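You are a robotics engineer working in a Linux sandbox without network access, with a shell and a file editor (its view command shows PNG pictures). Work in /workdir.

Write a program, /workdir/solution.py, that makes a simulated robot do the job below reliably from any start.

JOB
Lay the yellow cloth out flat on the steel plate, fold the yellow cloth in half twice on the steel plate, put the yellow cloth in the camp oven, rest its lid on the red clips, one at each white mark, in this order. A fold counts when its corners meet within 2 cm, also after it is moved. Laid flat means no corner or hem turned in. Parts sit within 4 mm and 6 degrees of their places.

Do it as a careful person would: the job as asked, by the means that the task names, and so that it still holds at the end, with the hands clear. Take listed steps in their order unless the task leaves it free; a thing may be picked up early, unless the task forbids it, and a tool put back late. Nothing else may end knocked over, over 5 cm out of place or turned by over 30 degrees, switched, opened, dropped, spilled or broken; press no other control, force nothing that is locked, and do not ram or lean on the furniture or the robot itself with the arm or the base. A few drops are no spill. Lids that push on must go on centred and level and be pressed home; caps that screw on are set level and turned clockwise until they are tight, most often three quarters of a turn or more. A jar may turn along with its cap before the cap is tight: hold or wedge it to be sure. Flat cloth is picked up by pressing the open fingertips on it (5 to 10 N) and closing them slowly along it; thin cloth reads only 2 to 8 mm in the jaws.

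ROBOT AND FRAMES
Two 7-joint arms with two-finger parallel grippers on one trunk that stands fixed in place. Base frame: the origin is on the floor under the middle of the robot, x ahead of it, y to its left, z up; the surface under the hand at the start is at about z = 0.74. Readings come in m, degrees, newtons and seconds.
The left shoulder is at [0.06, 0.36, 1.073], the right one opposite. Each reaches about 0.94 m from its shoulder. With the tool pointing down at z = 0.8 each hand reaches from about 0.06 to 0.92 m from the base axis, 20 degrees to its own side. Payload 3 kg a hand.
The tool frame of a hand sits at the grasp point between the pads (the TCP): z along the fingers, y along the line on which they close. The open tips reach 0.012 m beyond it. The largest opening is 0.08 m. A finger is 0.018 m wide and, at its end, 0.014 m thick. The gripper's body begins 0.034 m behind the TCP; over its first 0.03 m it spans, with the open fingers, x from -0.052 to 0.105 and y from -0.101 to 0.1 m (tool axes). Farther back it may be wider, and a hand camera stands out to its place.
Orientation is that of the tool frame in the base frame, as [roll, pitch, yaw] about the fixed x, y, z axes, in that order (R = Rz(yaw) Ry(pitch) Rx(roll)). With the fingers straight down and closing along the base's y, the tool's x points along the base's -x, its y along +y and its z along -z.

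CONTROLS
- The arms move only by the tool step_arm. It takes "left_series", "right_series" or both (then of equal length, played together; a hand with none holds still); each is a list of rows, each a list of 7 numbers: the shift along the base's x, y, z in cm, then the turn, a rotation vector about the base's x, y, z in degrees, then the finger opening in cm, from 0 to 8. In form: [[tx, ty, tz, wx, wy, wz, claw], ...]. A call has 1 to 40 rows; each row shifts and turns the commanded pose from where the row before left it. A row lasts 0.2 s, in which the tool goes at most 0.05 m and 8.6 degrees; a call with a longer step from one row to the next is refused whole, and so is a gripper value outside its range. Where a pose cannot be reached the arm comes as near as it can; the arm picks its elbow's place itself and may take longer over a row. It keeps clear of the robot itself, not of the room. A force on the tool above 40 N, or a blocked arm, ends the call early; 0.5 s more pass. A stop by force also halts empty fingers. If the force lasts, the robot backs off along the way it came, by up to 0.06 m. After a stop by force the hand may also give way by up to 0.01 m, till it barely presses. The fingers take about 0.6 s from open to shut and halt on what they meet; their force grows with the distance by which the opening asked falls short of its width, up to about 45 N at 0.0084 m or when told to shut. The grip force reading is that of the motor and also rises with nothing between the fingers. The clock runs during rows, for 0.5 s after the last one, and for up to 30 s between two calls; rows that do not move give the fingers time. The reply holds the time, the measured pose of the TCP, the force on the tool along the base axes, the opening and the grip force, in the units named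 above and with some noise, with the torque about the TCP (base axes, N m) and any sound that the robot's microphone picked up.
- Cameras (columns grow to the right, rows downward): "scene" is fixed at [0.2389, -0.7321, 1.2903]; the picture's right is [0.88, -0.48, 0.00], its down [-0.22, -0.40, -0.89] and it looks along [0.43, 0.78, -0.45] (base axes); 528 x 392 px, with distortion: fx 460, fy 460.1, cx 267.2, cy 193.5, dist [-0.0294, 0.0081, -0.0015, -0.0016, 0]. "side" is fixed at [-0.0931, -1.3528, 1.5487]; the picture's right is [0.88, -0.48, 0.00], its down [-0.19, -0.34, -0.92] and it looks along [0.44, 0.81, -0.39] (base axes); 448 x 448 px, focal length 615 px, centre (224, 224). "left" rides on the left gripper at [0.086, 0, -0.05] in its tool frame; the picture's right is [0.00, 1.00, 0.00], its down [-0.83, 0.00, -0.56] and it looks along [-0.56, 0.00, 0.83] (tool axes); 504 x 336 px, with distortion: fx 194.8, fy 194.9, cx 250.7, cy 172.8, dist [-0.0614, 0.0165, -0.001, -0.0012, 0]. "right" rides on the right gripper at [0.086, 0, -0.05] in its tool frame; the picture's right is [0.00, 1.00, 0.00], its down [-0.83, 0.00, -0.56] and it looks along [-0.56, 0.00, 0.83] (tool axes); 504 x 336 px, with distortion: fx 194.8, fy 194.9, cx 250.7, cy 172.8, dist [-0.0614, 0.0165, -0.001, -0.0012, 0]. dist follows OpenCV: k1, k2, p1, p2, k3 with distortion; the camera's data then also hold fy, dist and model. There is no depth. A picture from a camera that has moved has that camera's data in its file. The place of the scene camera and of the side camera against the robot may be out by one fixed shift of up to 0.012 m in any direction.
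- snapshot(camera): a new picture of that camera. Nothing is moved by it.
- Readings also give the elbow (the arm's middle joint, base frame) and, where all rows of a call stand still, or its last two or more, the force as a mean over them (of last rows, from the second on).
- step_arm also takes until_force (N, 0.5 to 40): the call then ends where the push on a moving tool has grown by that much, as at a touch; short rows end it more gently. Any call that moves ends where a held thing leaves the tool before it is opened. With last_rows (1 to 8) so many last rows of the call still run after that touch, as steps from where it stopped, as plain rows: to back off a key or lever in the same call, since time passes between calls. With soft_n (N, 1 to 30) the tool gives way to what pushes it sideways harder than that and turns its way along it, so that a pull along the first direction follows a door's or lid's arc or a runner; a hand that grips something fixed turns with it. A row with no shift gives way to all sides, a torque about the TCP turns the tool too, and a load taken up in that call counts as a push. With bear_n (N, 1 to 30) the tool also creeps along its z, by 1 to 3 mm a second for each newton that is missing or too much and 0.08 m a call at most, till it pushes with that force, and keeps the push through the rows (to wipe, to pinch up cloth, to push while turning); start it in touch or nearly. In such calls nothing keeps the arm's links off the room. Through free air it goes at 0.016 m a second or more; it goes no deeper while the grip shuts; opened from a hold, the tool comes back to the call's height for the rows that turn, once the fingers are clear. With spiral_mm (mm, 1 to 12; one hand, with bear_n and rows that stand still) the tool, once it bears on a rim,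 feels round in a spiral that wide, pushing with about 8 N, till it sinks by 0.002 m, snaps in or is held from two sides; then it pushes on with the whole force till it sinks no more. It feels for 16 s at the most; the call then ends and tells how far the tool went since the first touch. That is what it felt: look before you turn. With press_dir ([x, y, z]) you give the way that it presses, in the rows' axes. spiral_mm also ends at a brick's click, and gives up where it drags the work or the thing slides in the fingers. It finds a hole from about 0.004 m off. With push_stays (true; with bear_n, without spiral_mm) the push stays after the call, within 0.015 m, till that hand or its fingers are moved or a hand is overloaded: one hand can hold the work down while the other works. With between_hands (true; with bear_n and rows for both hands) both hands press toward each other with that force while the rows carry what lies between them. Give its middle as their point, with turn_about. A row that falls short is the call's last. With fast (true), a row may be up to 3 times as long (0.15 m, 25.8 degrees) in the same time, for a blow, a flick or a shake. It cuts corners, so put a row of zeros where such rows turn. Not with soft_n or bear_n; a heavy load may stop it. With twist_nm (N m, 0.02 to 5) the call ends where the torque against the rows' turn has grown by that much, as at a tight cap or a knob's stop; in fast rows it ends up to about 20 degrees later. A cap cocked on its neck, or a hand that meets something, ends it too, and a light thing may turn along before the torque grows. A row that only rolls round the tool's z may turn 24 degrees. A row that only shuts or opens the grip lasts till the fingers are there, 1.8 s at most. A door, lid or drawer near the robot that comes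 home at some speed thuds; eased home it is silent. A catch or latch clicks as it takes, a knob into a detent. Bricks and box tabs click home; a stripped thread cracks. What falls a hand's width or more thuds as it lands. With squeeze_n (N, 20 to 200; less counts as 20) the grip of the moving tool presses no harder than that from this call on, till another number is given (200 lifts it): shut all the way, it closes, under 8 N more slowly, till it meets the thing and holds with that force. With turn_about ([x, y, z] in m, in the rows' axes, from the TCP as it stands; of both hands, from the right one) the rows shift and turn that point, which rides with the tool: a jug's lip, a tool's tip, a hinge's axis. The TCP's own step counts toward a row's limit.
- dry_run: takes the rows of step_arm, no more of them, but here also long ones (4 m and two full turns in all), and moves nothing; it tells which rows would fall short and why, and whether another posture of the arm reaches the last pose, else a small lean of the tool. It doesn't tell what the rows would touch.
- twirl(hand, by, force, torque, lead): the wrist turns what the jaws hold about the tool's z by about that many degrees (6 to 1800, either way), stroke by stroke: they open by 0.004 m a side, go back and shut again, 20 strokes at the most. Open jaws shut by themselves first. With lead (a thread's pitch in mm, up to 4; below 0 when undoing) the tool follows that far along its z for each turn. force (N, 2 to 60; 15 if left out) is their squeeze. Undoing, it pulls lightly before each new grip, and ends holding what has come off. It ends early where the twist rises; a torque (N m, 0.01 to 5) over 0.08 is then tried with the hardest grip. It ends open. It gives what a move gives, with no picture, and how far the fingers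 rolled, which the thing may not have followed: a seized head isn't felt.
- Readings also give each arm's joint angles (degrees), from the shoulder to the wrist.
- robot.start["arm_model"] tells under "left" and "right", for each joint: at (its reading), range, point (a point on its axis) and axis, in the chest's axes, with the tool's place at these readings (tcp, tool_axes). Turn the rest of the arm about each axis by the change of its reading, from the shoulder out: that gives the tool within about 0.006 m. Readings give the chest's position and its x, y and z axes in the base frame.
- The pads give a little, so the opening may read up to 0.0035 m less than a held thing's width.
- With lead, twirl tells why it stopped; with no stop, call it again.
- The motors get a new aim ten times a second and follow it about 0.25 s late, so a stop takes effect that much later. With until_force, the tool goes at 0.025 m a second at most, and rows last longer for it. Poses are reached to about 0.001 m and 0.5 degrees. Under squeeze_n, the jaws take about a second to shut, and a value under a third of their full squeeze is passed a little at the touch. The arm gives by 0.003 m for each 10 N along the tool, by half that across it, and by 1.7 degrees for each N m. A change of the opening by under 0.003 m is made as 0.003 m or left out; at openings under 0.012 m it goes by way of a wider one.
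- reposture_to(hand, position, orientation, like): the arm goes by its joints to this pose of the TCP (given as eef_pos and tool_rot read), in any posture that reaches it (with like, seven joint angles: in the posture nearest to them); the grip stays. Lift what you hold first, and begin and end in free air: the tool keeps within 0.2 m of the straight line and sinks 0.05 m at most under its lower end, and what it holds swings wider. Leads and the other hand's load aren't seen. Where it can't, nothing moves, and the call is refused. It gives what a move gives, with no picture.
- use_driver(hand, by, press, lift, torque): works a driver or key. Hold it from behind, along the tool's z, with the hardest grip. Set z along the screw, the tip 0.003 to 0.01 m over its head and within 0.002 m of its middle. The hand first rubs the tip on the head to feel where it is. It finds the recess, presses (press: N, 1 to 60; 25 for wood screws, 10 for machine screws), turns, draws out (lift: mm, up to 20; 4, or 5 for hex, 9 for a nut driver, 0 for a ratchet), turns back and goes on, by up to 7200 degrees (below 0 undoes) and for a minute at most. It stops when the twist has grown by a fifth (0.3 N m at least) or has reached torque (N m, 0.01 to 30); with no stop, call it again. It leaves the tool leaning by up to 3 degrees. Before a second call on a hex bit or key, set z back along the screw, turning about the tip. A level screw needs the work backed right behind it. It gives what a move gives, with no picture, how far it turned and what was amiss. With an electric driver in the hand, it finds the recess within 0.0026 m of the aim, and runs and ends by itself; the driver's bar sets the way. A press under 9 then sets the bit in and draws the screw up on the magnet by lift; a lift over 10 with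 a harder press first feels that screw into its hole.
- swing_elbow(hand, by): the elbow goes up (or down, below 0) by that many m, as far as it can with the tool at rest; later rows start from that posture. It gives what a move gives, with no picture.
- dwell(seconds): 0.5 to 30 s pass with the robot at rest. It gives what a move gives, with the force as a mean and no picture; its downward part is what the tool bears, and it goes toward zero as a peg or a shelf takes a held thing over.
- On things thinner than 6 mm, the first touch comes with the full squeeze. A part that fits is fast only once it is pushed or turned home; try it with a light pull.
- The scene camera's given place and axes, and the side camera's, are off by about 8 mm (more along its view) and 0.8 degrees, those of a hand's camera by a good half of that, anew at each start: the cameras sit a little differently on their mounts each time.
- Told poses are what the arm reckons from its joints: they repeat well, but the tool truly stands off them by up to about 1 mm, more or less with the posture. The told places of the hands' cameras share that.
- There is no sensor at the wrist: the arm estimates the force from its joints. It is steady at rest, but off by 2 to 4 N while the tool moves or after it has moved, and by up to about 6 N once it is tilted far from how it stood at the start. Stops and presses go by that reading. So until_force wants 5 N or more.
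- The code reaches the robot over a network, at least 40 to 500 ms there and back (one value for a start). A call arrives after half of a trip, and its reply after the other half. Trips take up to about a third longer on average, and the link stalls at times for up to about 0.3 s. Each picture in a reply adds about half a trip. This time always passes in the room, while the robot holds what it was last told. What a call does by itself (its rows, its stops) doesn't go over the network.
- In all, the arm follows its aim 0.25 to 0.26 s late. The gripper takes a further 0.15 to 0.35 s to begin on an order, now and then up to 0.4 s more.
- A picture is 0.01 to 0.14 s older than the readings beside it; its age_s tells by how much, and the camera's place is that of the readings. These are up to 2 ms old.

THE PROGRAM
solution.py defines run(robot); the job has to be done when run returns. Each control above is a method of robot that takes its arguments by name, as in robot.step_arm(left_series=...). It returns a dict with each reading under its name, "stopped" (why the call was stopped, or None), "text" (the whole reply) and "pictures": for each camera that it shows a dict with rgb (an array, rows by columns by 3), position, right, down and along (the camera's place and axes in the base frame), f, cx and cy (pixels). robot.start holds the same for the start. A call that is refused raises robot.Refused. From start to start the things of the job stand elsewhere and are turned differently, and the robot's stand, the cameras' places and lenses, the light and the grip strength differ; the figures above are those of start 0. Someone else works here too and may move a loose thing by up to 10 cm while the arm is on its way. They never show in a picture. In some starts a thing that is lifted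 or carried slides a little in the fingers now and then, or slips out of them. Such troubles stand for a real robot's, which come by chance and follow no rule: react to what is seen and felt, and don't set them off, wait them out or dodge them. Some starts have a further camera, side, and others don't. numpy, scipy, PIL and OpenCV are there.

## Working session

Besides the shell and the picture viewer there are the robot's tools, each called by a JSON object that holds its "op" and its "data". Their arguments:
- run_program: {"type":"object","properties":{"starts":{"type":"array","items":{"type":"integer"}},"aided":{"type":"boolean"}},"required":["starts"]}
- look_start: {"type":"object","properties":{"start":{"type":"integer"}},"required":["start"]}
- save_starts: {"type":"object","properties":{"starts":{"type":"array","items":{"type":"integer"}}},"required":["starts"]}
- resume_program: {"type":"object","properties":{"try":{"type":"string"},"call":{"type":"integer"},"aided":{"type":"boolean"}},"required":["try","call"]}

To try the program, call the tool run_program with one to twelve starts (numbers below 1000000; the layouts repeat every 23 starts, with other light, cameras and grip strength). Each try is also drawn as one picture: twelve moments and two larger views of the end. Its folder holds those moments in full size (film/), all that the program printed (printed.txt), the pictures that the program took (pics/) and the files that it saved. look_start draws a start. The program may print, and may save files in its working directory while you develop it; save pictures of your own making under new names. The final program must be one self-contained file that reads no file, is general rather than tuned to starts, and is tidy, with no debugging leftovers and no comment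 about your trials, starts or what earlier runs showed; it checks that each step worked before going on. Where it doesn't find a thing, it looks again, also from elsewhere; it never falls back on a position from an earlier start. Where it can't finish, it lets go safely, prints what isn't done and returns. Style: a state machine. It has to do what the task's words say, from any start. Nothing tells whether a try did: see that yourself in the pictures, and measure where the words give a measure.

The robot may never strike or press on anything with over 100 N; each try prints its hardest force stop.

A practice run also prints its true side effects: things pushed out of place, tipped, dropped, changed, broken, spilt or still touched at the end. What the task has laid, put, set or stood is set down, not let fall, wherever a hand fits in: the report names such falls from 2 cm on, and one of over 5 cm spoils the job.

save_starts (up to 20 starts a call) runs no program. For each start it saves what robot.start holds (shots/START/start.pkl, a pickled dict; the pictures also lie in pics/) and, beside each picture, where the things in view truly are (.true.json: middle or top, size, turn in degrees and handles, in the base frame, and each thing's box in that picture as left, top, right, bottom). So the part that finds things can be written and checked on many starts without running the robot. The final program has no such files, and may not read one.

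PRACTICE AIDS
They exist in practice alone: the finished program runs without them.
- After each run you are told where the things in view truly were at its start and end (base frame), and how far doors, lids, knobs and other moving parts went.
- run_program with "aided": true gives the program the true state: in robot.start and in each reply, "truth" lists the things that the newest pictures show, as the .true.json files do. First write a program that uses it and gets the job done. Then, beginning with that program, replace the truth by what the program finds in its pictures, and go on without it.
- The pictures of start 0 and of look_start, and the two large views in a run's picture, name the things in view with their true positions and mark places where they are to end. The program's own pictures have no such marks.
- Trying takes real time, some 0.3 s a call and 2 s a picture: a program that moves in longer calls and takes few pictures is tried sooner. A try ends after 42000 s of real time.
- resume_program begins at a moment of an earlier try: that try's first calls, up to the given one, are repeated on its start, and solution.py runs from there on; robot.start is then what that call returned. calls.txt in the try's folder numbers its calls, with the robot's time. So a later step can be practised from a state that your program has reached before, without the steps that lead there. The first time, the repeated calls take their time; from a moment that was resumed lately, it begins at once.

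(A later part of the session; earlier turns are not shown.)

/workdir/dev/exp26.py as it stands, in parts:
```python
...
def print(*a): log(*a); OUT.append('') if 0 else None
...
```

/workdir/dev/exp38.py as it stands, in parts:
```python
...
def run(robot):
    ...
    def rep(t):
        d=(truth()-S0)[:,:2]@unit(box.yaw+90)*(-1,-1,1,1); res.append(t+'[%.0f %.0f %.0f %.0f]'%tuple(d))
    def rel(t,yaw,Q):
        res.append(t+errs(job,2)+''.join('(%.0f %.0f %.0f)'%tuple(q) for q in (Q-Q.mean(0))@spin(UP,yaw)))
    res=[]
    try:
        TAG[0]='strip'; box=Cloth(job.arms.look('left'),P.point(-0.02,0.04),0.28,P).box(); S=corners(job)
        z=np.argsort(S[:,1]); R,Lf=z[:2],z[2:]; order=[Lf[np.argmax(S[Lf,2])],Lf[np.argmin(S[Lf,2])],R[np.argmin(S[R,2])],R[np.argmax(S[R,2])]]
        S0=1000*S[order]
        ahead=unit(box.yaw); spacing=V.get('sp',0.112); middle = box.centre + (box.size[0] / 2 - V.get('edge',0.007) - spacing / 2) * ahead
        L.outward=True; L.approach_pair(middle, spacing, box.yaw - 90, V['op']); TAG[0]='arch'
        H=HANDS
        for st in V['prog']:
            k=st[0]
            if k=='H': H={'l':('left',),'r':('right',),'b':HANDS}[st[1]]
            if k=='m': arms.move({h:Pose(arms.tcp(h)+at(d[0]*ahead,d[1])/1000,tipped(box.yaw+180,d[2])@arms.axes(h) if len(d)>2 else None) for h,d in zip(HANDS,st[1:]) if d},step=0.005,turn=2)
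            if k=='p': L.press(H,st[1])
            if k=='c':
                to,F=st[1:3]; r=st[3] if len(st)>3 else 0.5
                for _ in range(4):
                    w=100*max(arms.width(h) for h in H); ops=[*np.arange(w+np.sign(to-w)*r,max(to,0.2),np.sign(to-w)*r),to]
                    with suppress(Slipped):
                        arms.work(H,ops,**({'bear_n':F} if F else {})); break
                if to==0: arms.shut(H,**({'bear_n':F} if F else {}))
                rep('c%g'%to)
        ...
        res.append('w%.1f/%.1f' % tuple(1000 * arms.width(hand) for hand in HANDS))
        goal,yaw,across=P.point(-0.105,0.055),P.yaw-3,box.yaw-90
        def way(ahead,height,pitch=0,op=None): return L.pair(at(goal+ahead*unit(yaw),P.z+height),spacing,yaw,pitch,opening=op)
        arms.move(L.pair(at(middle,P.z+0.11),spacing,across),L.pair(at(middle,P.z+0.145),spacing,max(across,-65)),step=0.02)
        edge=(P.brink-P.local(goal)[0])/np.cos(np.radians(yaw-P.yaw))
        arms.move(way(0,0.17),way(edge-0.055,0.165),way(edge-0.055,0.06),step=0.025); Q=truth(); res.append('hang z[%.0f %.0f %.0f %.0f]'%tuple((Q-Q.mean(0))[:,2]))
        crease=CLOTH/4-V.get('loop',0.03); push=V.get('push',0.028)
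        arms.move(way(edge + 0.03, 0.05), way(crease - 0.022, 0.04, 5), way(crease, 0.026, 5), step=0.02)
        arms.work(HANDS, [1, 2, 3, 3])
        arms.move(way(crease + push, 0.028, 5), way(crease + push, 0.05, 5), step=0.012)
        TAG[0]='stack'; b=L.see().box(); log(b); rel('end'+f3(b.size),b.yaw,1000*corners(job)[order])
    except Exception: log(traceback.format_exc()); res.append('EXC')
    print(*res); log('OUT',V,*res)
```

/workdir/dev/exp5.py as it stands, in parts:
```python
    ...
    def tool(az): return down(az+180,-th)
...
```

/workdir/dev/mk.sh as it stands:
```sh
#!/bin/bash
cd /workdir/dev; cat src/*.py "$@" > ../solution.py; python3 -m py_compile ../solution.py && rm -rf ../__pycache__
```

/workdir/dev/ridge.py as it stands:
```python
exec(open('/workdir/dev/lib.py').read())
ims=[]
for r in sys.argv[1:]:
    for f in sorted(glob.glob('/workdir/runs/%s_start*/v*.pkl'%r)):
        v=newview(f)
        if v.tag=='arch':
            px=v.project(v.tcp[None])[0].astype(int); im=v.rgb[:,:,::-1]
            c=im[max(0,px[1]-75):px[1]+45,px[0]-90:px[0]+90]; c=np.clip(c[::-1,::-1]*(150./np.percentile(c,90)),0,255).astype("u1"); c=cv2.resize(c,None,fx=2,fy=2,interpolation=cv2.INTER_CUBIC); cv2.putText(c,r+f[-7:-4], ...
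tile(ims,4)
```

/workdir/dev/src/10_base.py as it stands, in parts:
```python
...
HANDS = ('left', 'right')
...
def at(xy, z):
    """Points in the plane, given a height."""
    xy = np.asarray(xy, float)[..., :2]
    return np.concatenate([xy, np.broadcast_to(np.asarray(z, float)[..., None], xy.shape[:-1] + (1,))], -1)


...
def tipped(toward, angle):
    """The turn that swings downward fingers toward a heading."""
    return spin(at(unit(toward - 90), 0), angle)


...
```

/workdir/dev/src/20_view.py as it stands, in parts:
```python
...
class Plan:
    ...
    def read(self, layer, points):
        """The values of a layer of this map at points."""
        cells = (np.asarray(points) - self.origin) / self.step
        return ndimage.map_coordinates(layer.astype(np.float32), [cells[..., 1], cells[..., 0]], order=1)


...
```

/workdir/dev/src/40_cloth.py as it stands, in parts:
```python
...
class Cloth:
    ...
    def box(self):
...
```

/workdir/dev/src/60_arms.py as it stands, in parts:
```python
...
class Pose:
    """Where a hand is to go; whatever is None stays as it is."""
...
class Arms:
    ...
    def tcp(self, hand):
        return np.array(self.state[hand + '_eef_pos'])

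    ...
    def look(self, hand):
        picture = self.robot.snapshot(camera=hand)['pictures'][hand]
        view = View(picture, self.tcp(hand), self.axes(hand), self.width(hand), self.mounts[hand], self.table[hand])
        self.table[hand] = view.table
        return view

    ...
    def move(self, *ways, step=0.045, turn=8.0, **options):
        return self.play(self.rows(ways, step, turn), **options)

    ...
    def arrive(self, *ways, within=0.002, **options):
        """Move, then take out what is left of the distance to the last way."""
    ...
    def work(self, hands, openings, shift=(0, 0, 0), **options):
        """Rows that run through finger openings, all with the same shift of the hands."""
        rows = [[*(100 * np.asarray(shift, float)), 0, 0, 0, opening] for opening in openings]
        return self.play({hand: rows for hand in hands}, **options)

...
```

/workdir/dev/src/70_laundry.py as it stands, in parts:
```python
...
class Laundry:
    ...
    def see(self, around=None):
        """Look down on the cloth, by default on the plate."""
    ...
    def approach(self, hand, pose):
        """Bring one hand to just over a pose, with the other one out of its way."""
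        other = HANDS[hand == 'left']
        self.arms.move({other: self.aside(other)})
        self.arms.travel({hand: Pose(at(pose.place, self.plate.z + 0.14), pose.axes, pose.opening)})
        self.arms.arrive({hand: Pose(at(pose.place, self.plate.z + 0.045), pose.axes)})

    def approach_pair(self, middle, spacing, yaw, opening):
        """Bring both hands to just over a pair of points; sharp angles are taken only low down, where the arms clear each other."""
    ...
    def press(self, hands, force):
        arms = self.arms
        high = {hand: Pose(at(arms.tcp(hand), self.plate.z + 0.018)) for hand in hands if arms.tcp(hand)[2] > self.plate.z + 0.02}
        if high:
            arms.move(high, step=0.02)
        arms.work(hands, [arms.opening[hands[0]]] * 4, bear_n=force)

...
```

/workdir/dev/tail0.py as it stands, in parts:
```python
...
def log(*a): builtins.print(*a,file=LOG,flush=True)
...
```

View /tmp/c.png

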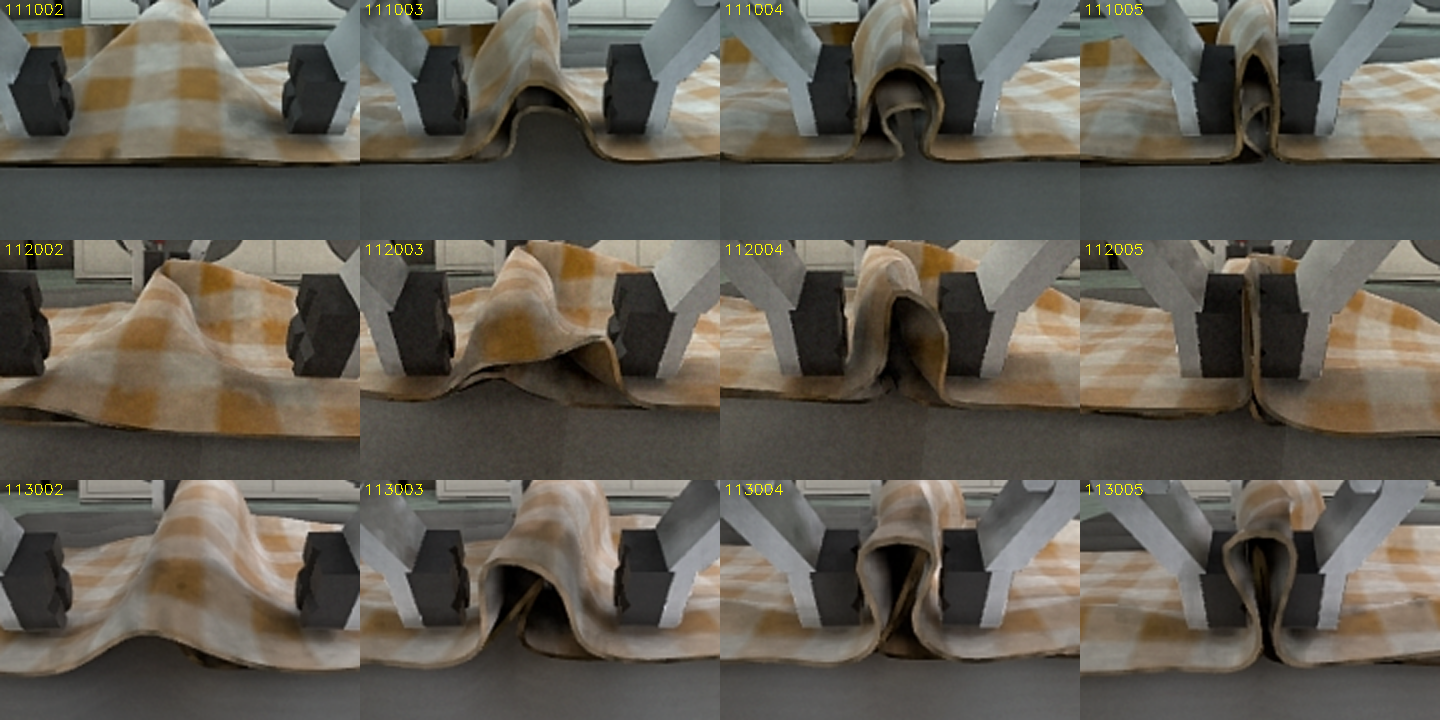

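```bash
cd /workdir/dev; for r in 091 092 093 094 095 096; do d=$(ls -d ../runs/${r}_*); echo $d $(grep VAR $d/log.txt | cut -c1-200); cat $d/printed.txt | cut -c1-110; done; for r in 098 099 102 104 106 108 109 110; do d=$(ls -d ../runs/${r}_*); echo $d; grep -m1 '^look 1 ' $d/log.txt | cut -c1-110; grep -m1 "bear_n" $d/log.txt | cut -c1-150;  grep -B1 -m1 "bear_n" $d/log.txt | head -1| cut -c1-150; done
```

```text
../runs/091_start9 VAR dict(run='068_start9',op=6,F=10,steps=1)
hang [44] [-15 -10   7] [-4 -4  5] [  2  19 -20] [18 -5  9]
3.4/3.4(152 143) [43] [ 1 -7  4] [ 2 -4 -1] [-19  18  -1] [15 -8 -1]
../runs/092_start10 VAR dict(run='068_start10',op=6,F=10,steps=1)
hang [23] [-14  -1   4] [ 1  0 -3] [ 3  0 -1] [9 0 0]
3.4/4.5(142 146) [21] [ 8 -7  6] [ 3 -4 -2] [-6  7 -1] [-4  4 -4]
../runs/093_start10 VAR dict(run='068_start10',op=6,F=10,way=[(16,40,5),(38,26,5),(38,26,5,1.3),(38,26,5,3),(95,28,15)])
hang [20] [-11  -4   5] [ 0  1 -3] [ 2  3 -2] [ 8 -1  0]
(16, 40, 5) [15] [-5  0  6] [-3  1 -1] [ 1  3 -2] [ 6 -4 -3]
(38, 26, 5) [16] [-5  0  6] [-3  0 -1] [ 2  3 -2] [ 7 -3 -3]
(38, 26, 5, 1.3) [16] [-5  0  6] [-3  0 -1] [ 2  3 -2] [ 7 -3 -3]
(38, 26, 5, 3) [16] [-5  0  6] [-3  0 -1] [ 2  3 -2] [ 7 -3 -3]
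(95, 28, 15) [21] [ 8 -5  6] [ 2 -3 -2] [-8  7 -1] [-2  1 -4]
3.4/4.5(141 144) [21] [ 8 -6  6] [ 2 -3 -2] [-7  7 -1] [-2  1 -4]
../runs/094_start9 VAR dict(run='068_start9',op=6,F=10,edge=0.019,sp=0.104,way=[(16,40,5),(38,26,5),(38,26,5,3),(62,28,5),(72,28,5),(80,28,5),(80,50,5)])
hang [49] [-23 -13   6] [-1 -6  2] [  0  19 -18] [24  0  9]
(16, 40, 5) [38] [-3 -9  3] [ 0 -5 -1] [-14  19  -1] [16 -5 -1]
(38, 26, 5) [39] [-2 -9  3] [ 1 -5 -1] [-15  19  -1] [17 -5 -1]
(38, 26, 5, 3) [40] [-6 -8  2] [-1 -6 -1] [-13  19  -1] [19 -5 -1]
(62, 28, 5) [41] [-1 -7  3] [ 4 -6  0] [-18  19  -1] [14 -6 -1]
(72, 28, 5) [41] [ 3 -5  4] [ 6 -3  0] [-20  17  -2] [11 -9 -2]
(80, 28, 5) [41] [ 5 -3  5] [ 7 -2  0] [-21  16  -2] [ 10 -10  -2]
(80, 50, 5) [41] [ 4 -4  5] [ 7 -2  0] [-21  16  -2] [ 10 -10  -2]
3.6/3.9(161 141) [41] [ 4 -3  6] [ 7 -2  0] [-23  14  -2] [11 -9 -2]
../runs/095_start10 VAR dict(run='068_start10',op=5.5,F=10,edge=0.019,sp=0.104,way=[(16,40,5),(38,26,5),(38,26,5,3),(62,33,5),(75,33,10),(95,33,15)])
hang [44] [-19   2  -2] [  7  16 -20] [ 5 -5  6] [  7 -12  14]
(16, 40, 5) [44] [-13   0   4] [-20   8  -1] [12  1 -1] [21 -9 -1]
(38, 26, 5) [44] [-12   1   4] [-20   9  -1] [12  0 -1] [ 20 -10  -1]
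(38, 26, 5, 3) [46] [-13   1   4] [-20  10  -1] [12  0 -1] [ 21 -11  -1]
(62, 33, 5) [46] [-12   1   4] [-20  10  -1] [11  0 -1] [ 21 -11  -1]
(75, 33, 10) [46] [-12   1   4] [-20  10  -1] [11  0 -1] [ 21 -11  -1]
(95, 33, 15) [46] [-12   1   4] [-20  10  -1] [11  0 -1] [ 21 -11  -1]
7.6/9.5(155 141) [46] [-12  -1   4] [-22   7  -1] [11  1 -1] [22 -8 -1]
../runs/096_start9 VAR dict(run='068_start9',op=3.5,F=7,way=[(51,26,5),(51,26,5,3),(75,27,10),(95,28,15)])
box (4 1) -0.3 (275 276)
pinch 2.1/2.3 L -241 1 3 R -240 1 6 yaw 0.4 0.2 x 872 0.756
hang L -10 6 0 R -21 15 -16 yaw -1.5 0.8 x 497 0.799
(51, 26, 5) L -2 5 4 R -7 6 8 yaw 1.0 2.1 x 588 0.764
(51, 26, 5, 3) L -2 5 4 R -6 6 8 yaw 1.5 2.3 x 588 0.76
(75, 27, 10) L -2 5 4 R -6 6 7 yaw 1.3 2.1 x 589 0.761
(95, 28, 15) L -2 5 4 R -5 6 7 yaw 1.5 2.1 x 589 0.758
(138 280) L -1 5 4 R -5 6 7 yaw 1.5 2.3 x 588 0.759
../runs/098_start12
look 1 strip left 449.3 (587 263 741)(591 -13 741)(586 -15 743)(581 261 743) 0.5 0.755
  466.0 l(712 125 755) q38/-34/64 y-179 w60.0 F(0 1 10) r(602 123 757) q-24/12/22 y1 w60.0 F(-5 -0 9) {'bear_n': 10} 
  464.6 l(713 125 758) q38/-34/65 y-179 w60.0 F(-1 0 -0) r(600 123 758) q-24/12/22 y1 w60.0 F(-3 1 1)  
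../runs/099_start12
look 1 strip left 449.3 (587 263 741)(591 -13 741)(586 -15 743)(581 261 743) 0.5 0.755
  465.4 l(712 125 755) q35/-31/64 y-179 w80.0 F(-2 2 10) r(604 125 757) q-24/12/22 y1 w80.0 F(-4 -0 10) {'bear_n': 10} 
  464.0 l(713 125 759) q35/-31/64 y-179 w80.0 F(-0 -0 0) r(601 124 759) q-24/12/21 y1 w79.6 F(-2 1 -0)  
../runs/102_start19
look 1 strip left 468.8 (585 260 742)(589 -12 744)(591 -13 741)(588 262 741) 0.49 0.762
  487.4 l(712 127 755) q30/-27/63 y-178 w80.0 F(-1 2 2) r(605 126 757) q-24/12/22 y2 w79.5 F(-3 -0 10) {'bear_n': 10} 
  485.7 l(713 127 761) q31/-26/63 y-178 w80.0 F(-1 2 8) r(601 125 760) q-24/12/22 y2 w79.5 F(0 -1 -1)  
../runs/104_start11
look 1 strip left 317.6 (586 -11 741)(590 263 741)(584 263 743)(585 -14 746) 0.49 0.763
  334.0 l(714 123 754) q44/-42/67 y-181 w79.6 F(-0 0 10) r(604 126 757) q-24/10/23 y-1 w80.1 F(-1 -0 10) {'bear_n': 10} 
  332.6 l(715 123 758) q44/-41/68 y-181 w79.6 F(-1 -1 1) r(602 126 757) q-24/10/22 y-1 w80.1 F(2 -0 2)  
../runs/106_start21
look 1 strip left 385.9 (590 -16 741)(599 -15 741)(593 255 741)(591 257 748) 0.48 0.764
  403.6 l(717 120 754) q44/-41/68 y-180 w80.0 F(1 0 5) r(610 121 757) q-24/12/22 y0 w79.6 F(-2 -1 7) {'bear_n': 10} 
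  402.0 l(719 120 763) q44/-41/70 y-180 w80.0 F(2 0 1) r(607 120 762) q-25/12/22 y0 w79.6 F(-2 0 1)  
../runs/108_start19
look 1 strip left 468.8 (585 260 742)(589 -12 744)(591 -13 741)(588 262 741) 0.49 0.762
  486.7 l(711 127 754) q35/-31/63 y-179 w59.7 F(-3 2 10) r(603 125 757) q-24/11/22 y1 w60.5 F(-2 -2 8) {'bear_n': 10} 
  485.1 l(712 127 761) q35/-31/64 y-178 w60.0 F(-2 0 1) r(599 124 760) q-24/11/22 y1 w60.5 F(-0 -1 0)  
../runs/109_start11
look 1 strip left 317.6 (586 -11 741)(590 263 741)(584 263 743)(585 -14 746) 0.49 0.763
  334.1 l(714 123 754) q43/-40/67 y-181 w60.3 F(-2 2 11) r(605 126 757) q-25/12/23 y-1 w60.1 F(-1 1 9) {'bear_n': 10} 
  332.7 l(715 123 758) q43/-40/68 y-181 w60.3 F(-0 -0 0) r(603 125 758) q-25/12/23 y-1 w60.1 F(0 -0 -0)  
../runs/110_start21
look 1 strip left 385.9 (590 -16 741)(599 -15 741)(593 255 741)(591 257 748) 0.48 0.764
  405.0 l(718 121 754) q41/-38/67 y-180 w60.1 F(1 2 9) r(610 121 757) q-25/13/22 y0 w60.5 F(-1 -1 6) {'bear_n': 10} 
  403.4 l(720 120 762) q41/-37/68 y-180 w59.7 F(0 0 0) r(607 122 762) q-25/12/23 y0 w60.5 F(0 -0 2)  
```

```bash
cd /workdir/dev; python3 - <<'E'
s=open('exp38.py').read()
s=s.replace("        L.outward=True; L.approach_pair(middle, spacing, box.yaw - 90, V['op']); TAG[0]='arch'\n        H=HANDS\n","""        L.outward=True; H=HH=HANDS
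        if 'one' in V:
            H=HH=('right',); middle=box.centre+V['one']*ahead
            L.pair=lambda m,sp,yaw=0,pitch=0,roll=0,opening=None: {'right':Pose(m,tipped(yaw,pitch)@tool(yaw+90),opening)}
            L.approach('right',Pose(middle,tool(box.yaw),V['op']))
        else: L.approach_pair(middle, spacing, box.yaw - 90, V['op'])
        TAG[0]='arch'
""")
s=s.replace("arms.work(HANDS, [1, 2, 3, 3])","arms.work(HH, [1, 2, 3, 3])")
s=s.replace("if k=='p': L.press(H,st[1])","if k=='p': L.press(H,st[1]); arms.work(H,[arms.opening[H[0]]]*4,bear_n=st[1])")
s=s.replace("TAG[0]='stack'; b=L.see()","arms.look('right'); TAG[0]='stack'; b=L.see()")
open('exp38.py','w').write(s)
E
./mk.sh tail0.py exp38.py; cat > queue.txt <<'E'
dict(s=19,op=6,one=-0.005,push=0.036,prog=[('p',10),('c',3,10),('l',),('c',0,10),('l',)])
dict(s=21,op=6,one=-0.005,push=0.036,prog=[('p',10),('c',3,10),('l',),('c',0,10),('l',)])
dict(s=11,op=6,one=-0.005,push=0.036,prog=[('p',10),('c',3,10),('l',),('c',0,10),('l',)])
E
```

```text
(no output)
```

{"op": "resume_program", "data": {"try": "097_start19", "call": 236, "aided": true}}

```text
start 19: the program ran to its end; ended at 518 s after 22 calls; force stops 0; side effects: ov cloth is still touched; picture: runs/114_start19/film.png
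truly, at the start (base frame, m): yellow cloth middle [0.676, 0.537, 0.759], its own corners [[0.672, 0.545, 0.741], [0.682, 0.451, 0.746], [0.697, 0.455, 0.763], [0.602, 0.611, 0.741]], 29% lying open; steel plate top [0.765, 0.085, 0.74], turned -90.0 degrees; oven top [0.843, -0.197, 0.766], turned -85.0 degrees; camp oven middle [0.843, -0.197, 0.786], turned -85.0 degrees; rim clip middle [0.621, -0.13, 0.76], turned -96.0 degrees; rim clip middle [0.615, -0.184, 0.76], turned -96.0 degrees; rim clip middle [0.609, -0.238, 0.76], turned -96.0 degrees; rim clip middle [0.603, -0.291, 0.76], turned -96.0 degrees; rim clip middle [0.597, -0.345, 0.76], turned -96.0 degrees; camp oven lid middle [0.91, 0.46, 0.766], turned -97.0 degrees; clip board middle [0.609, -0.238, 0.752], turned -96.0 degrees
truly, at the end (base frame, m): yellow cloth middle [0.664, 0.147, 0.747], its own corners [[0.594, 0.083, 0.741], [0.605, 0.083, 0.741], [0.605, 0.083, 0.743], [0.581, 0.106, 0.741]], 25% lying open; steel plate top [0.765, 0.085, 0.74], turned -90.0 degrees; oven top [0.843, -0.197, 0.766], turned -85.0 degrees; camp oven middle [0.843, -0.197, 0.786], turned -85.0 degrees; rim clip middle [0.621, -0.13, 0.76], turned -96.0 degrees; rim clip middle [0.615, -0.184, 0.76], turned -96.0 degrees; rim clip middle [0.609, -0.238, 0.76], turned -96.0 degrees; rim clip middle [0.603, -0.291, 0.76], turned -96.0 degrees; rim clip middle [0.597, -0.345, 0.76], turned -96.0 degrees; camp oven lid middle [0.91, 0.46, 0.766], turned -97.0 degrees; clip board middle [0.609, -0.238, 0.752], turned -96.0 degrees; camp oven leaflet middle [1.125, 0.037, 0.873], turned -89.0 degrees
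c3[14 14 15 16] c0[24 24 26 27] w80.0/7.7 hang z[2 -14 5 8] EXC
```

{"op": "resume_program", "data": {"try": "097_start21", "call": 208, "aided": true}}

```text
start 21: the program ran to its end; ended at 423 s after 22 calls; force stops 0; side effects: ov cloth is still touched; picture: runs/115_start21/film.png
truly, at the start (base frame, m): yellow cloth middle [0.676, 0.537, 0.759], its own corners [[0.671, 0.546, 0.741], [0.682, 0.451, 0.746], [0.697, 0.456, 0.763], [0.602, 0.611, 0.741]], 29% lying open; steel plate top [0.765, 0.085, 0.74], turned -90.0 degrees; oven top [0.805, -0.227, 0.766], turned -91.0 degrees; camp oven middle [0.805, -0.227, 0.786], turned -91.0 degrees; rim clip middle [0.615, -0.127, 0.76], turned -93.0 degrees; rim clip middle [0.612, -0.181, 0.76], turned -93.0 degrees; rim clip middle [0.609, -0.235, 0.76], turned -93.0 degrees; rim clip middle [0.607, -0.289, 0.76], turned -93.0 degrees; rim clip middle [0.604, -0.342, 0.76], turned -93.0 degrees; camp oven lid middle [0.949, 0.467, 0.766], turned -82.0 degrees; clip board middle [0.609, -0.235, 0.752], turned -93.0 degrees
truly, at the end (base frame, m): yellow cloth middle [0.657, 0.139, 0.749], its own corners [[0.64, 0.042, 0.743], [0.571, 0.093, 0.742], [0.596, 0.082, 0.741], [0.597, 0.075, 0.749]], 27% lying open; steel plate top [0.765, 0.085, 0.74], turned -90.0 degrees; oven top [0.805, -0.227, 0.766], turned -91.0 degrees; camp oven middle [0.805, -0.227, 0.786], turned -91.0 degrees; rim clip middle [0.615, -0.127, 0.76], turned -93.0 degrees; rim clip middle [0.612, -0.181, 0.76], turned -93.0 degrees; rim clip middle [0.609, -0.235, 0.76], turned -93.0 degrees; rim clip middle [0.607, -0.289, 0.76], turned -93.0 degrees; rim clip middle [0.604, -0.342, 0.76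], turned -93.0 degrees; camp oven lid middle [0.949, 0.467, 0.766], turned -82.0 degrees; clip board middle [0.609, -0.235, 0.752], turned -93.0 degrees; camp oven leaflet middle [1.103, 0.012, 0.873], turned -87.0 degrees; burner head middle [0.875, 0.075, 0.388], turned -90.0 degrees; gas knob middle [0.875, 0.14, 0.381], turned -90.0 degrees; pot support middle [0.865, -0.002, 0.4], turned -90.0 degrees
c3[14 14 17 17] c0[24 23 27 27] w80.0/8.2 hang z[-10 -16 13 13] EXC
```

{"op": "resume_program", "data": {"try": "097_start11", "call": 186, "aided": true}}

```text
start 11: the program ran to its end; ended at 360 s after 22 calls; force stops 0; side effects: ov cloth is still touched; picture: runs/116_start11/film.png
truly, at the start (base frame, m): yellow cloth middle [0.676, 0.537, 0.759], its own corners [[0.672, 0.545, 0.741], [0.682, 0.451, 0.746], [0.697, 0.455, 0.763], [0.602, 0.611, 0.741]], 29% lying open; steel plate top [0.765, 0.085, 0.74], turned -90.0 degrees; oven top [0.811, -0.261, 0.766], turned -90.0 degrees; camp oven middle [0.811, -0.261, 0.786], turned -90.0 degrees; rim clip middle [0.617, -0.127, 0.76], turned -97.0 degrees; rim clip middle [0.61, -0.181, 0.76], turned -97.0 degrees; rim clip middle [0.603, -0.234, 0.76], turned -97.0 degrees; rim clip middle [0.596, -0.288, 0.76], turned -97.0 degrees; rim clip middle [0.589, -0.342, 0.76], turned -97.0 degrees; camp oven lid middle [0.919, 0.459, 0.766], turned -94.0 degrees; clip board middle [0.603, -0.234, 0.752], turned -97.0 degrees
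truly, at the end (base frame, m): yellow cloth middle [0.65, 0.135, 0.747], its own corners [[0.591, 0.081, 0.742], [0.575, 0.071, 0.741], [0.591, 0.066, 0.741], [0.592, 0.078, 0.741]], 24% lying open; steel plate top [0.765, 0.085, 0.74], turned -90.0 degrees; oven top [0.811, -0.261, 0.766], turned -90.0 degrees; camp oven middle [0.811, -0.261, 0.786], turned -90.0 degrees; rim clip middle [0.617, -0.127, 0.76], turned -97.0 degrees; rim clip middle [0.61, -0.181, 0.76], turned -97.0 degrees; rim clip middle [0.603, -0.234, 0.76], turned -97.0 degrees; rim clip middle [0.596, -0.288, 0.76], turned -97.0 degrees; rim clip middle [0.589, -0.342, 0.76], turned -97.0 degrees; camp oven lid middle [0.919, 0.459, 0.766], turned -94.0 degrees; clip board middle [0.603, -0.234, 0.752], turned -97.0 degrees; camp oven leaflet middle [1.112, 0.023, 0.873], turned -91.0 degrees
c3[15 15 16 17] c0[28 23 28 29] w79.6/3.4 hang z[2 -13 4 8] EXC
```

```bash
cd /workdir/dev; cat > f1.py <<'E'
import sys,glob,re,numpy as np
def C(l):
    m=re.findall(r'\((-?\d+) (-?\d+) (-?\d+)\)',l); return np.array(m,float) if len(m)==4 else None
def s(*P): return ' '.join('(%3.0f %3.0f %3.0f)'%tuple(p) for p in P)
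for d in sorted(glob.glob('/workdir/runs/%s_start*'%sys.argv[1]),key=lambda s:int(s.split('start')[1])):
    L=open(d+'/log.txt').read().split('\n'); last=None; stage=0; prev=None
    for i,l in enumerate(L):
        if l.startswith('look') and C(l) is not None:
            last=C(l)
            if stage==1 and 'inspect' in l:
                Q=last[order]; print('%3s'%d.split('start')[1],l.split()[1],v1,'%9s'%w,order,'off L%+.0f R%+.0f'%off,'hang',s(H[0]-H[1],H[3]-H[2]),'end',s(Q[0]-Q[1],Q[3]-Q[2])); stage=0
        if l.startswith('FOLD1'):
            c=last.mean(0); order=[int(np.argmax((last-c)[:,:2]@a)) for a in ((-1,1),(1,1),(1,-1),(-1,-1))]; stage=1; v1='a'+l.split()[1]; F=last[order]; off=None
        if stage==1 and off is None and 'bear_n' in l:
            a,b=[np.array(m,float) for m in re.findall(r'[lr]\((-?\d+) (-?\d+) (-?\d+)\)',l)]; n=np.array([(a-b)[1],-(a-b)[0],0]); n/=np.linalg.norm(n); off=(((F[0]+F[1])/2-a)@n*-1,((F[2]+F[3])/2-a)@n*-1)
        if l.startswith('STEP pinch'): w=l.split()[2]
        if l.startswith('STEP hang') and C(l) is not None: H=C(l)[order]
E
python3 f1.py 097
```

```text
 11 21 a1   2.1/2.6 [2, 1, 0, 3] off L+3 R+3 hang ( -6   2   0) (-20  -2  -3) end ( -6   0   2) ( -1  -3   5)
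 11 37 a0   2.1/1.8 [0, 1, 2, 3] off L+0 R+0 hang (-48 -16  -3) (-22  -5   2) end (-16  -7   3) (  3  -6   0)
 12 26 a0   2.0/2.0 [3, 0, 1, 2] off L+0 R+3 hang ( -3  -1   1) ( -3  -5   0) end ( -6  -2   2) ( -5  -2   2)
 12 41 a1   2.4/2.8 [1, 0, 3, 2] off L+3 R+2 hang (-32 -18  -9) (-46  -8   2) end ( -8 -12   3) (  6  -6  -1)
 13 20 a1   2.3/2.3 [3, 2, 1, 0] off L+2 R+2 hang (-10   2   1) ( -8  -2   0) end ( -4   0   2) ( -4  -1   2)
 13 43 a0   2.0/2.0 [3, 2, 1, 0] off L+2 R+2 hang (-32  -1  -3) (-14  -7   1) end ( -6  -3   1) ( -3  -4   3)
 14 27 a0   2.3/1.9 [0, 3, 2, 1] off L+3 R+3 hang (-32   7  -5) (-20   7   1) end ( -5   2   2) ( -2   3   2)
 14 47 a1   2.5/2.7 [1, 2, 3, 0] off L+2 R+5 hang ( -2  -6  -2) (-30  -4   8) end ( -2  -3   0) ( -7   3  12)
 15 40 a1   2.3/2.7 [2, 1, 0, 3] off L+0 R-2 hang (  1  16  21) (-26  21   3) end ( 17  14  -3) (  0  17  20)
 16 19 a0   2.0/2.0 [1, 2, 3, 0] off L+1 R+3 hang ( -2  -1   2) (-19  -3   1) end ( -3   0   2) ( -3   0  10)
 16 38 a1  10.5/3.9 [3, 2, 1, 0] off L-1 R+4 hang (-19 -12  -2) (-50  -7  15) end (-11 -13  10) ( -4  -2  22)
 17 22 a1   2.2/2.2 [2, 1, 0, 3] off L+4 R+4 hang (-24  12   1) (-29  15 -18) end ( -1  12   1) (-28  14  -1)
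 17 44 a0   2.2/2.2 [3, 2, 1, 0] off L-1 R+5 hang ( -8  -9  -1) (-32 -24  -4) end ( -2  -3   3) (-11  -3   0)
 17 57 a1   2.9/4.3 [0, 1, 2, 3] off L+3 R+5 hang (-10   8  16) (-17  18 -11) end ( -6   0   5) (-15  11   0)
 18 22 a0   1.9/1.9 [3, 2, 1, 0] off L+2 R+2 hang (-54  -6   2) (-12  -2   0) end ( -5   0   9) ( -9  -3   0)
 18 50 a1   3.4/4.3 [0, 1, 2, 3] off L+4 R+3 hang (-38   9   5) (-25  23  -3) end (  1   2   9) (-14  16   1)
 19 28 a1   3.2/2.4 [0, 3, 2, 1] off L+3 R+1 hang (-18   2  -4) (-25   7   1) end ( -3  -2   1) ( -2   1   3)
 19 45 a0   2.2/2.1 [0, 3, 2, 1] off L+5 R-0 hang (-25   0 -18) (-19  -4   3) end (-21  -4  -1) (  0  -7   3)
 19 58 a1   2.9/5.0 [3, 2, 1, 0] off L+3 R+6 hang (-35 -14   1) (-10   4 -11) end ( -3  -5   7) (-12   5   5)
 20 43 a0   2.2/2.2 [0, 1, 2, 3] off L-1 R-1 hang (-47   2  -5) (-18  -1   0) end ( -8   3   1) ( -6   0   2)
 20 64 a1   2.2/2.2 [1, 2, 3, 0] off L+2 R+1 hang (-16  -1  -1) ( -3  -1  -1) end ( -2  -3   1) ( -3   1   6)
 21 23 a1   2.7/2.3 [3, 2, 1, 0] off L-1 R+1 hang (-37  -3   1) (-17  -8  -3) end ( -2   2   7) ( -9  -1   0)
 21 33 a0   2.3/2.0 [1, 0, 3, 2] off L-2 R+4 hang ( -2  -2   2) (-28 -14  -5) end (  1  -2   2) ( -9   4   3)
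 22 31 a0   2.2/2.5 [2, 3, 0, 1] off L-1 R-1 hang ( -7   3   0) (-29 -13   9) end ( -4   0   2) (  0   0   2)
```

```bash
cd /workdir/dev; python3 - <<'E'
s=open('exp38.py').read()
s=s.replace("        if 'one' in V:","""        for k,(d,op,F,to) in enumerate(V.get('pre',[])):
            R=('right',); p=box.centre+(box.size[0]/2-d/1000)*ahead; TAG[0]='arch'
            if k==0: L.approach('right',Pose(p,tool(box.yaw),op))
            else: arms.move({'right':Pose(at(arms.tcp('right'),P.z+0.03),None,op)},{'right':Pose(at(p,P.z+0.03))},step=0.01); arms.arrive({'right':Pose(at(p,P.z+0.025),tool(box.yaw))})
            L.press(R,F); arms.work(R,[op]*3,bear_n=F)
            with suppress(Slipped): arms.work(R,[*np.arange(op-0.5,to,-0.5),to],bear_n=F)
            rep('p%d'%d); arms.look('right')
        if 'pre' in V: arms.move({'right':Pose(at(arms.tcp('right'),P.z+0.022))},{'right':Pose(None,None,4)},{'right':Pose(at(arms.tcp('right'),P.z+0.07))},step=0.01)
        if 'one' in V:""")
s=s.replace("arms.look('right'); TAG[0]='stack'","TAG[0]='stack'")
open('exp38.py','w').write(s)
E
./mk.sh tail0.py exp38.py; cat > queue.txt <<'E'
dict(s=19,op=3.5,push=0.034,pre=[(14,3.5,8,1.3),(48,3.5,8,1.3),(82,3.5,8,1.3)],prog=[('l',),('p',7),('c',2,7),('l',),('u',0.003,None),('c',0,0),('l',)])
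dict(s=21,op=3.5,push=0.034,pre=[(14,3.5,8,1.3),(48,3.5,8,1.3),(82,3.5,8,1.3)],prog=[('l',),('p',7),('c',2,7),('l',),('u',0.003,None),('c',0,0),('l',)])
E
```

```text
(no output)
```

{"op": "resume_program", "data": {"try": "097_start19", "call": 236, "aided": true}}

```text
start 19: the program ran to its end; ended at 480 s after 6 calls; force stops 0; side effects: none; picture: runs/117_start19/film.png
truly, at the start (base frame, m): yellow cloth middle [0.676, 0.537, 0.759], its own corners [[0.672, 0.545, 0.741], [0.682, 0.451, 0.746], [0.697, 0.455, 0.763], [0.602, 0.611, 0.741]], 29% lying open; steel plate top [0.765, 0.085, 0.74], turned -90.0 degrees; oven top [0.843, -0.197, 0.766], turned -85.0 degrees; camp oven middle [0.843, -0.197, 0.786], turned -85.0 degrees; rim clip middle [0.621, -0.13, 0.76], turned -96.0 degrees; rim clip middle [0.615, -0.184, 0.76], turned -96.0 degrees; rim clip middle [0.609, -0.238, 0.76], turned -96.0 degrees; rim clip middle [0.603, -0.291, 0.76], turned -96.0 degrees; rim clip middle [0.597, -0.345, 0.76], turned -96.0 degrees; camp oven lid middle [0.91, 0.46, 0.766], turned -97.0 degrees; clip board middle [0.609, -0.238, 0.752], turned -96.0 degrees
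truly, at the end (base frame, m): yellow cloth middle [0.652, 0.125, 0.743], its own corners [[0.585, 0.26, 0.742], [0.589, -0.012, 0.744], [0.591, -0.013, 0.741], [0.588, 0.262, 0.741]], 49% lying open; steel plate top [0.765, 0.085, 0.74], turned -90.0 degrees; oven top [0.843, -0.197, 0.766], turned -85.0 degrees; camp oven middle [0.843, -0.197, 0.786], turned -85.0 degrees; rim clip middle [0.621, -0.13, 0.76], turned -96.0 degrees; rim clip middle [0.615, -0.184, 0.76], turned -96.0 degrees; rim clip middle [0.609, -0.238, 0.76], turned -96.0 degrees; rim clip middle [0.603, -0.291, 0.76], turned -96.0 degrees; rim clip middle [0.597, -0.345, 0.76], turned -96.0 degrees; camp oven lid middle [0.91, 0.46, 0.766], turned -97.0 degrees; clip board middle [0.609, -0.238, 0.752], turned -96.0 degrees; camp oven leaflet middle [1.125, 0.037, 0.873], turned -89.0 degrees
EXC
```

{"op": "resume_program", "data": {"try": "097_start21", "call": 208, "aided": true}}

```text
start 21: the program ran to its end; ended at 394 s after 5 calls; force stops 0; side effects: none; picture: runs/118_start21/film.png
truly, at the start (base frame, m): yellow cloth middle [0.676, 0.537, 0.759], its own corners [[0.671, 0.546, 0.741], [0.682, 0.451, 0.746], [0.697, 0.456, 0.763], [0.602, 0.611, 0.741]], 29% lying open; steel plate top [0.765, 0.085, 0.74], turned -90.0 degrees; oven top [0.805, -0.227, 0.766], turned -91.0 degrees; camp oven middle [0.805, -0.227, 0.786], turned -91.0 degrees; rim clip middle [0.615, -0.127, 0.76], turned -93.0 degrees; rim clip middle [0.612, -0.181, 0.76], turned -93.0 degrees; rim clip middle [0.609, -0.235, 0.76], turned -93.0 degrees; rim clip middle [0.607, -0.289, 0.76], turned -93.0 degrees; rim clip middle [0.604, -0.342, 0.76], turned -93.0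 degrees; camp oven lid middle [0.949, 0.467, 0.766], turned -82.0 degrees; clip board middle [0.609, -0.235, 0.752], turned -93.0 degrees
truly, at the end (base frame, m): yellow cloth middle [0.657, 0.121, 0.744], its own corners [[0.59, -0.016, 0.741], [0.599, -0.015, 0.741], [0.593, 0.255, 0.741], [0.591, 0.257, 0.748]], 48% lying open; steel plate top [0.765, 0.085, 0.74], turned -90.0 degrees; oven top [0.805, -0.227, 0.766], turned -91.0 degrees; camp oven middle [0.805, -0.227, 0.786], turned -91.0 degrees; rim clip middle [0.615, -0.127, 0.76], turned -93.0 degrees; rim clip middle [0.612, -0.181, 0.76], turned -93.0 degrees; rim clip middle [0.609, -0.235, 0.76], turned -93.0 degrees; rim clip middle [0.607, -0.289, 0.76], turned -93.0 degrees; rim clip middle [0.604, -0.342, 0.76], turned -93.0 degrees; camp oven lid middle [0.949, 0.467, 0.766], turned -82.0 degrees; clip board middle [0.609, -0.235, 0.752], turned -93.0 degrees; camp oven leaflet middle [1.103, 0.012, 0.873], turned -87.0 degrees
EXC
```

```bash
cd /workdir/dev; sed -i 's/fx=2,fy=2/fx=1.6,fy=1.6/; s/tile(ims,4)/tile(ims,6)/; s/px\[1\]-75/px[1]-100/' ridge.py; python3 ridge.py 117 118
```

```text
Traceback (most recent call last):
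  File "/workdir/dev/ridge.py", line 9, in <module>
    tile(ims,6)
    ~~~~^^^^^^^
  File "<string>", line 11, in tile
ValueError: max() iterable argument is empty
```

View /tmp/c.png

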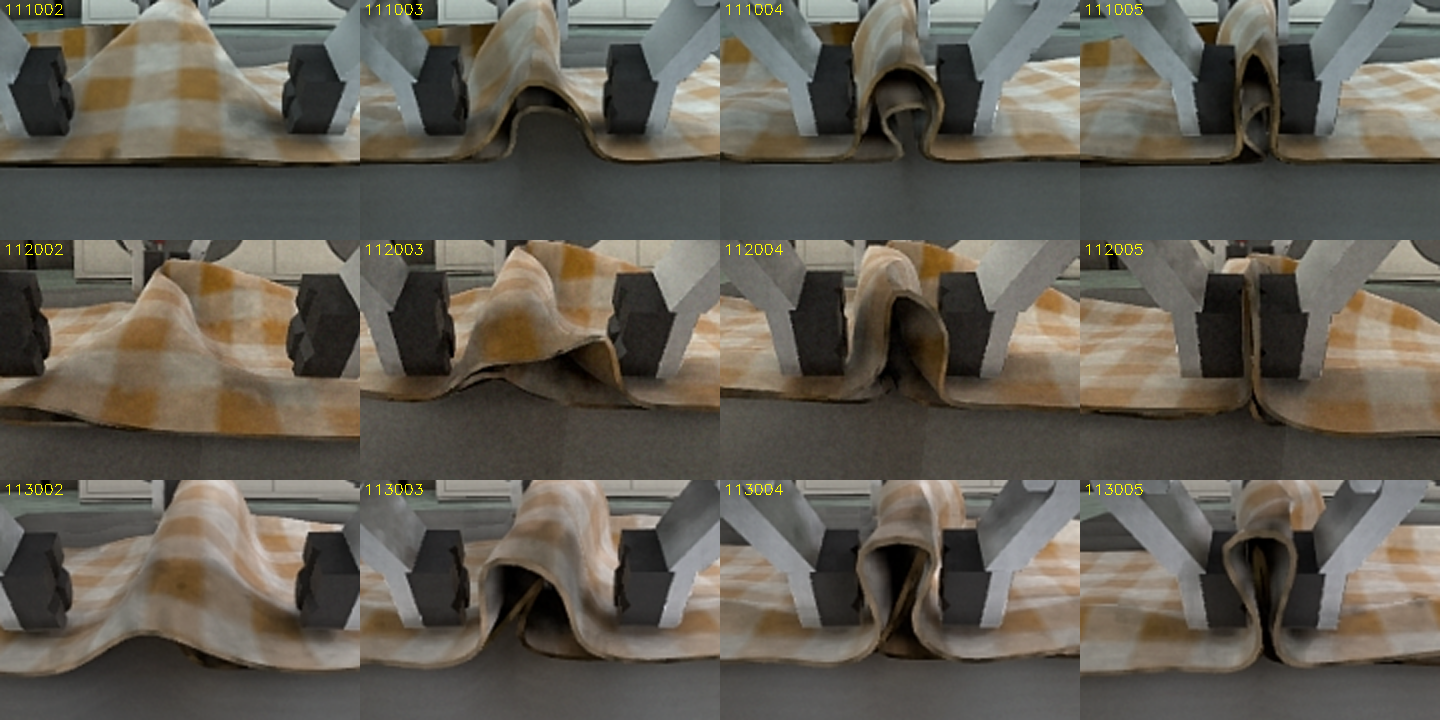

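```bash
cd /workdir/dev; tail -4 ../runs/117_start19/log.txt | cut -c1-150; python3 - <<'E'
s=open('exp38.py').read()
a,b=s.split("        for k,(d,op,F,to)"); b1,b2=b.split("        if 'one' in V:")
s=a+"        for k,(d,op,F,to)"+b1.replace("'right'","'left'")+"        if 'one' in V:"+b2
open('exp38.py','w').write(s)
E
./mk.sh tail0.py exp38.py; cat > queue.txt <<'E'
dict(s=19,op=3.5,push=0.034,pre=[(14,3.5,8,1.3),(48,3.5,8,1.3),(82,3.5,8,1.3)],prog=[('l',),('p',7),('c',2,7),('l',),('u',0.003,None),('c',0,0),('l',)])
dict(s=21,op=3.5,push=0.034,pre=[(14,3.5,8,1.3),(48,3.5,8,1.3),(82,3.5,8,1.3)],prog=[('l',),('p',7),('c',2,7),('l',),('u',0.003,None),('c',0,0),('l',)])
E
```

```text
    raise Unreachable('a pose is out of reach')
<run_path>.Unreachable: a pose is out of reach

OUT {'s': 19, 'op': 3.5, 'push': 0.034, 'pre': [(14, 3.5, 8, 1.3), (48, 3.5, 8, 1.3), (82, 3.5, 8, 1.3)], 'prog': [('l',), ('p', 7), ('c', 2, 7), ('l'
```

{"op": "resume_program", "data": {"try": "097_start19", "call": 236, "aided": true}}

```text
start 19: the program ran to its end; ended at 586 s after 61 calls; force stops 0; side effects: none; picture: runs/119_start19/film.png
truly, at the start (base frame, m): yellow cloth middle [0.676, 0.537, 0.759], its own corners [[0.672, 0.545, 0.741], [0.682, 0.451, 0.746], [0.697, 0.455, 0.763], [0.602, 0.611, 0.741]], 29% lying open; steel plate top [0.765, 0.085, 0.74], turned -90.0 degrees; oven top [0.843, -0.197, 0.766], turned -85.0 degrees; camp oven middle [0.843, -0.197, 0.786], turned -85.0 degrees; rim clip middle [0.621, -0.13, 0.76], turned -96.0 degrees; rim clip middle [0.615, -0.184, 0.76], turned -96.0 degrees; rim clip middle [0.609, -0.238, 0.76], turned -96.0 degrees; rim clip middle [0.603, -0.291, 0.76], turned -96.0 degrees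; rim clip middle [0.597, -0.345, 0.76], turned -96.0 degrees; camp oven lid middle [0.91, 0.46, 0.766], turned -97.0 degrees; clip board middle [0.609, -0.238, 0.752], turned -96.0 degrees
truly, at the end (base frame, m): yellow cloth middle [0.659, 0.139, 0.744], its own corners [[0.591, 0.074, 0.743], [0.593, 0.082, 0.741], [0.58, 0.091, 0.741], [0.577, 0.092, 0.744]], 28% lying open; steel plate top [0.765, 0.085, 0.74], turned -90.0 degrees; oven top [0.843, -0.197, 0.766], turned -85.0 degrees; camp oven middle [0.843, -0.197, 0.786], turned -85.0 degrees; rim clip middle [0.621, -0.13, 0.76], turned -96.0 degrees; rim clip middle [0.615, -0.184, 0.76], turned -96.0 degrees; rim clip middle [0.609, -0.238, 0.76], turned -96.0 degrees; rim clip middle [0.603, -0.291, 0.76], turned -96.0 degrees; rim clip middle [0.597, -0.345, 0.76], turned -96.0 degrees; camp oven lid middle [0.91, 0.46, 0.766], turned -97.0 degrees; clip board middle [0.609, -0.238, 0.752], turned -96.0 degrees
p14[2 2 1 1] p48[8 8 3 4] p82[20 18 13 14] c2[25 22 16 17] c0[29 21 18 26] w4.0/4.3 hang z[9 -7 -9 7] end(148 145)[23](7 -10 1)(-9 6 2)(-6 6 -1)(8 -2 -1)
```

{"op": "resume_program", "data": {"try": "097_start21", "call": 208, "aided": true}}

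```text
start 21: the program ran to its end; ended at 492 s after 61 calls; force stops 0; side effects: none; picture: runs/120_start21/film.png
truly, at the start (base frame, m): yellow cloth middle [0.676, 0.537, 0.759], its own corners [[0.671, 0.546, 0.741], [0.682, 0.451, 0.746], [0.697, 0.456, 0.763], [0.602, 0.611, 0.741]], 29% lying open; steel plate top [0.765, 0.085, 0.74], turned -90.0 degrees; oven top [0.805, -0.227, 0.766], turned -91.0 degrees; camp oven middle [0.805, -0.227, 0.786], turned -91.0 degrees; rim clip middle [0.615, -0.127, 0.76], turned -93.0 degrees; rim clip middle [0.612, -0.181, 0.76], turned -93.0 degrees; rim clip middle [0.609, -0.235, 0.76], turned -93.0 degrees; rim clip middle [0.607, -0.289, 0.76], turned -93.0 degrees; rim clip middle [0.604, -0.342, 0.76], turned -93.0 degrees; camp oven lid middle [0.949, 0.467, 0.766], turned -82.0 degrees; clip board middle [0.609, -0.235, 0.752], turned -93.0 degrees
truly, at the end (base frame, m): yellow cloth middle [0.657, 0.138, 0.744], its own corners [[0.603, 0.063, 0.741], [0.586, 0.074, 0.741], [0.578, 0.085, 0.742], [0.593, 0.078, 0.753]], 28% lying open; steel plate top [0.765, 0.085, 0.74], turned -90.0 degrees; oven top [0.805, -0.227, 0.766], turned -91.0 degrees; camp oven middle [0.805, -0.227, 0.786], turned -91.0 degrees; rim clip middle [0.615, -0.127, 0.76], turned -93.0 degrees; rim clip middle [0.612, -0.181, 0.76], turned -93.0 degrees; rim clip middle [0.609, -0.235, 0.76], turned -93.0 degrees; rim clip middle [0.607, -0.289, 0.76], turned -93.0 degrees; rim clip middle [0.604, -0.342, 0.76], turned -93.0 degrees; camp oven lid middle [0.949, 0.467, 0.766], turned -82.0 degrees; clip board middle [0.609, -0.235, 0.752], turned -93.0 degrees
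p14[2 -0 1 1] p48[10 3 7 7] p82[17 5 12 12] c2[19 7 19 19] c0[28 12 24 24] w3.9/3.5 hang z[7 -14 4 4] end(145 147)[33](-2 6 9)(-17 12 -2)(9 -9 -3)(9 -9 -3)
```

```bash
cd /workdir/dev; python3 ridge.py 119 120
```

```text
(no output)
```

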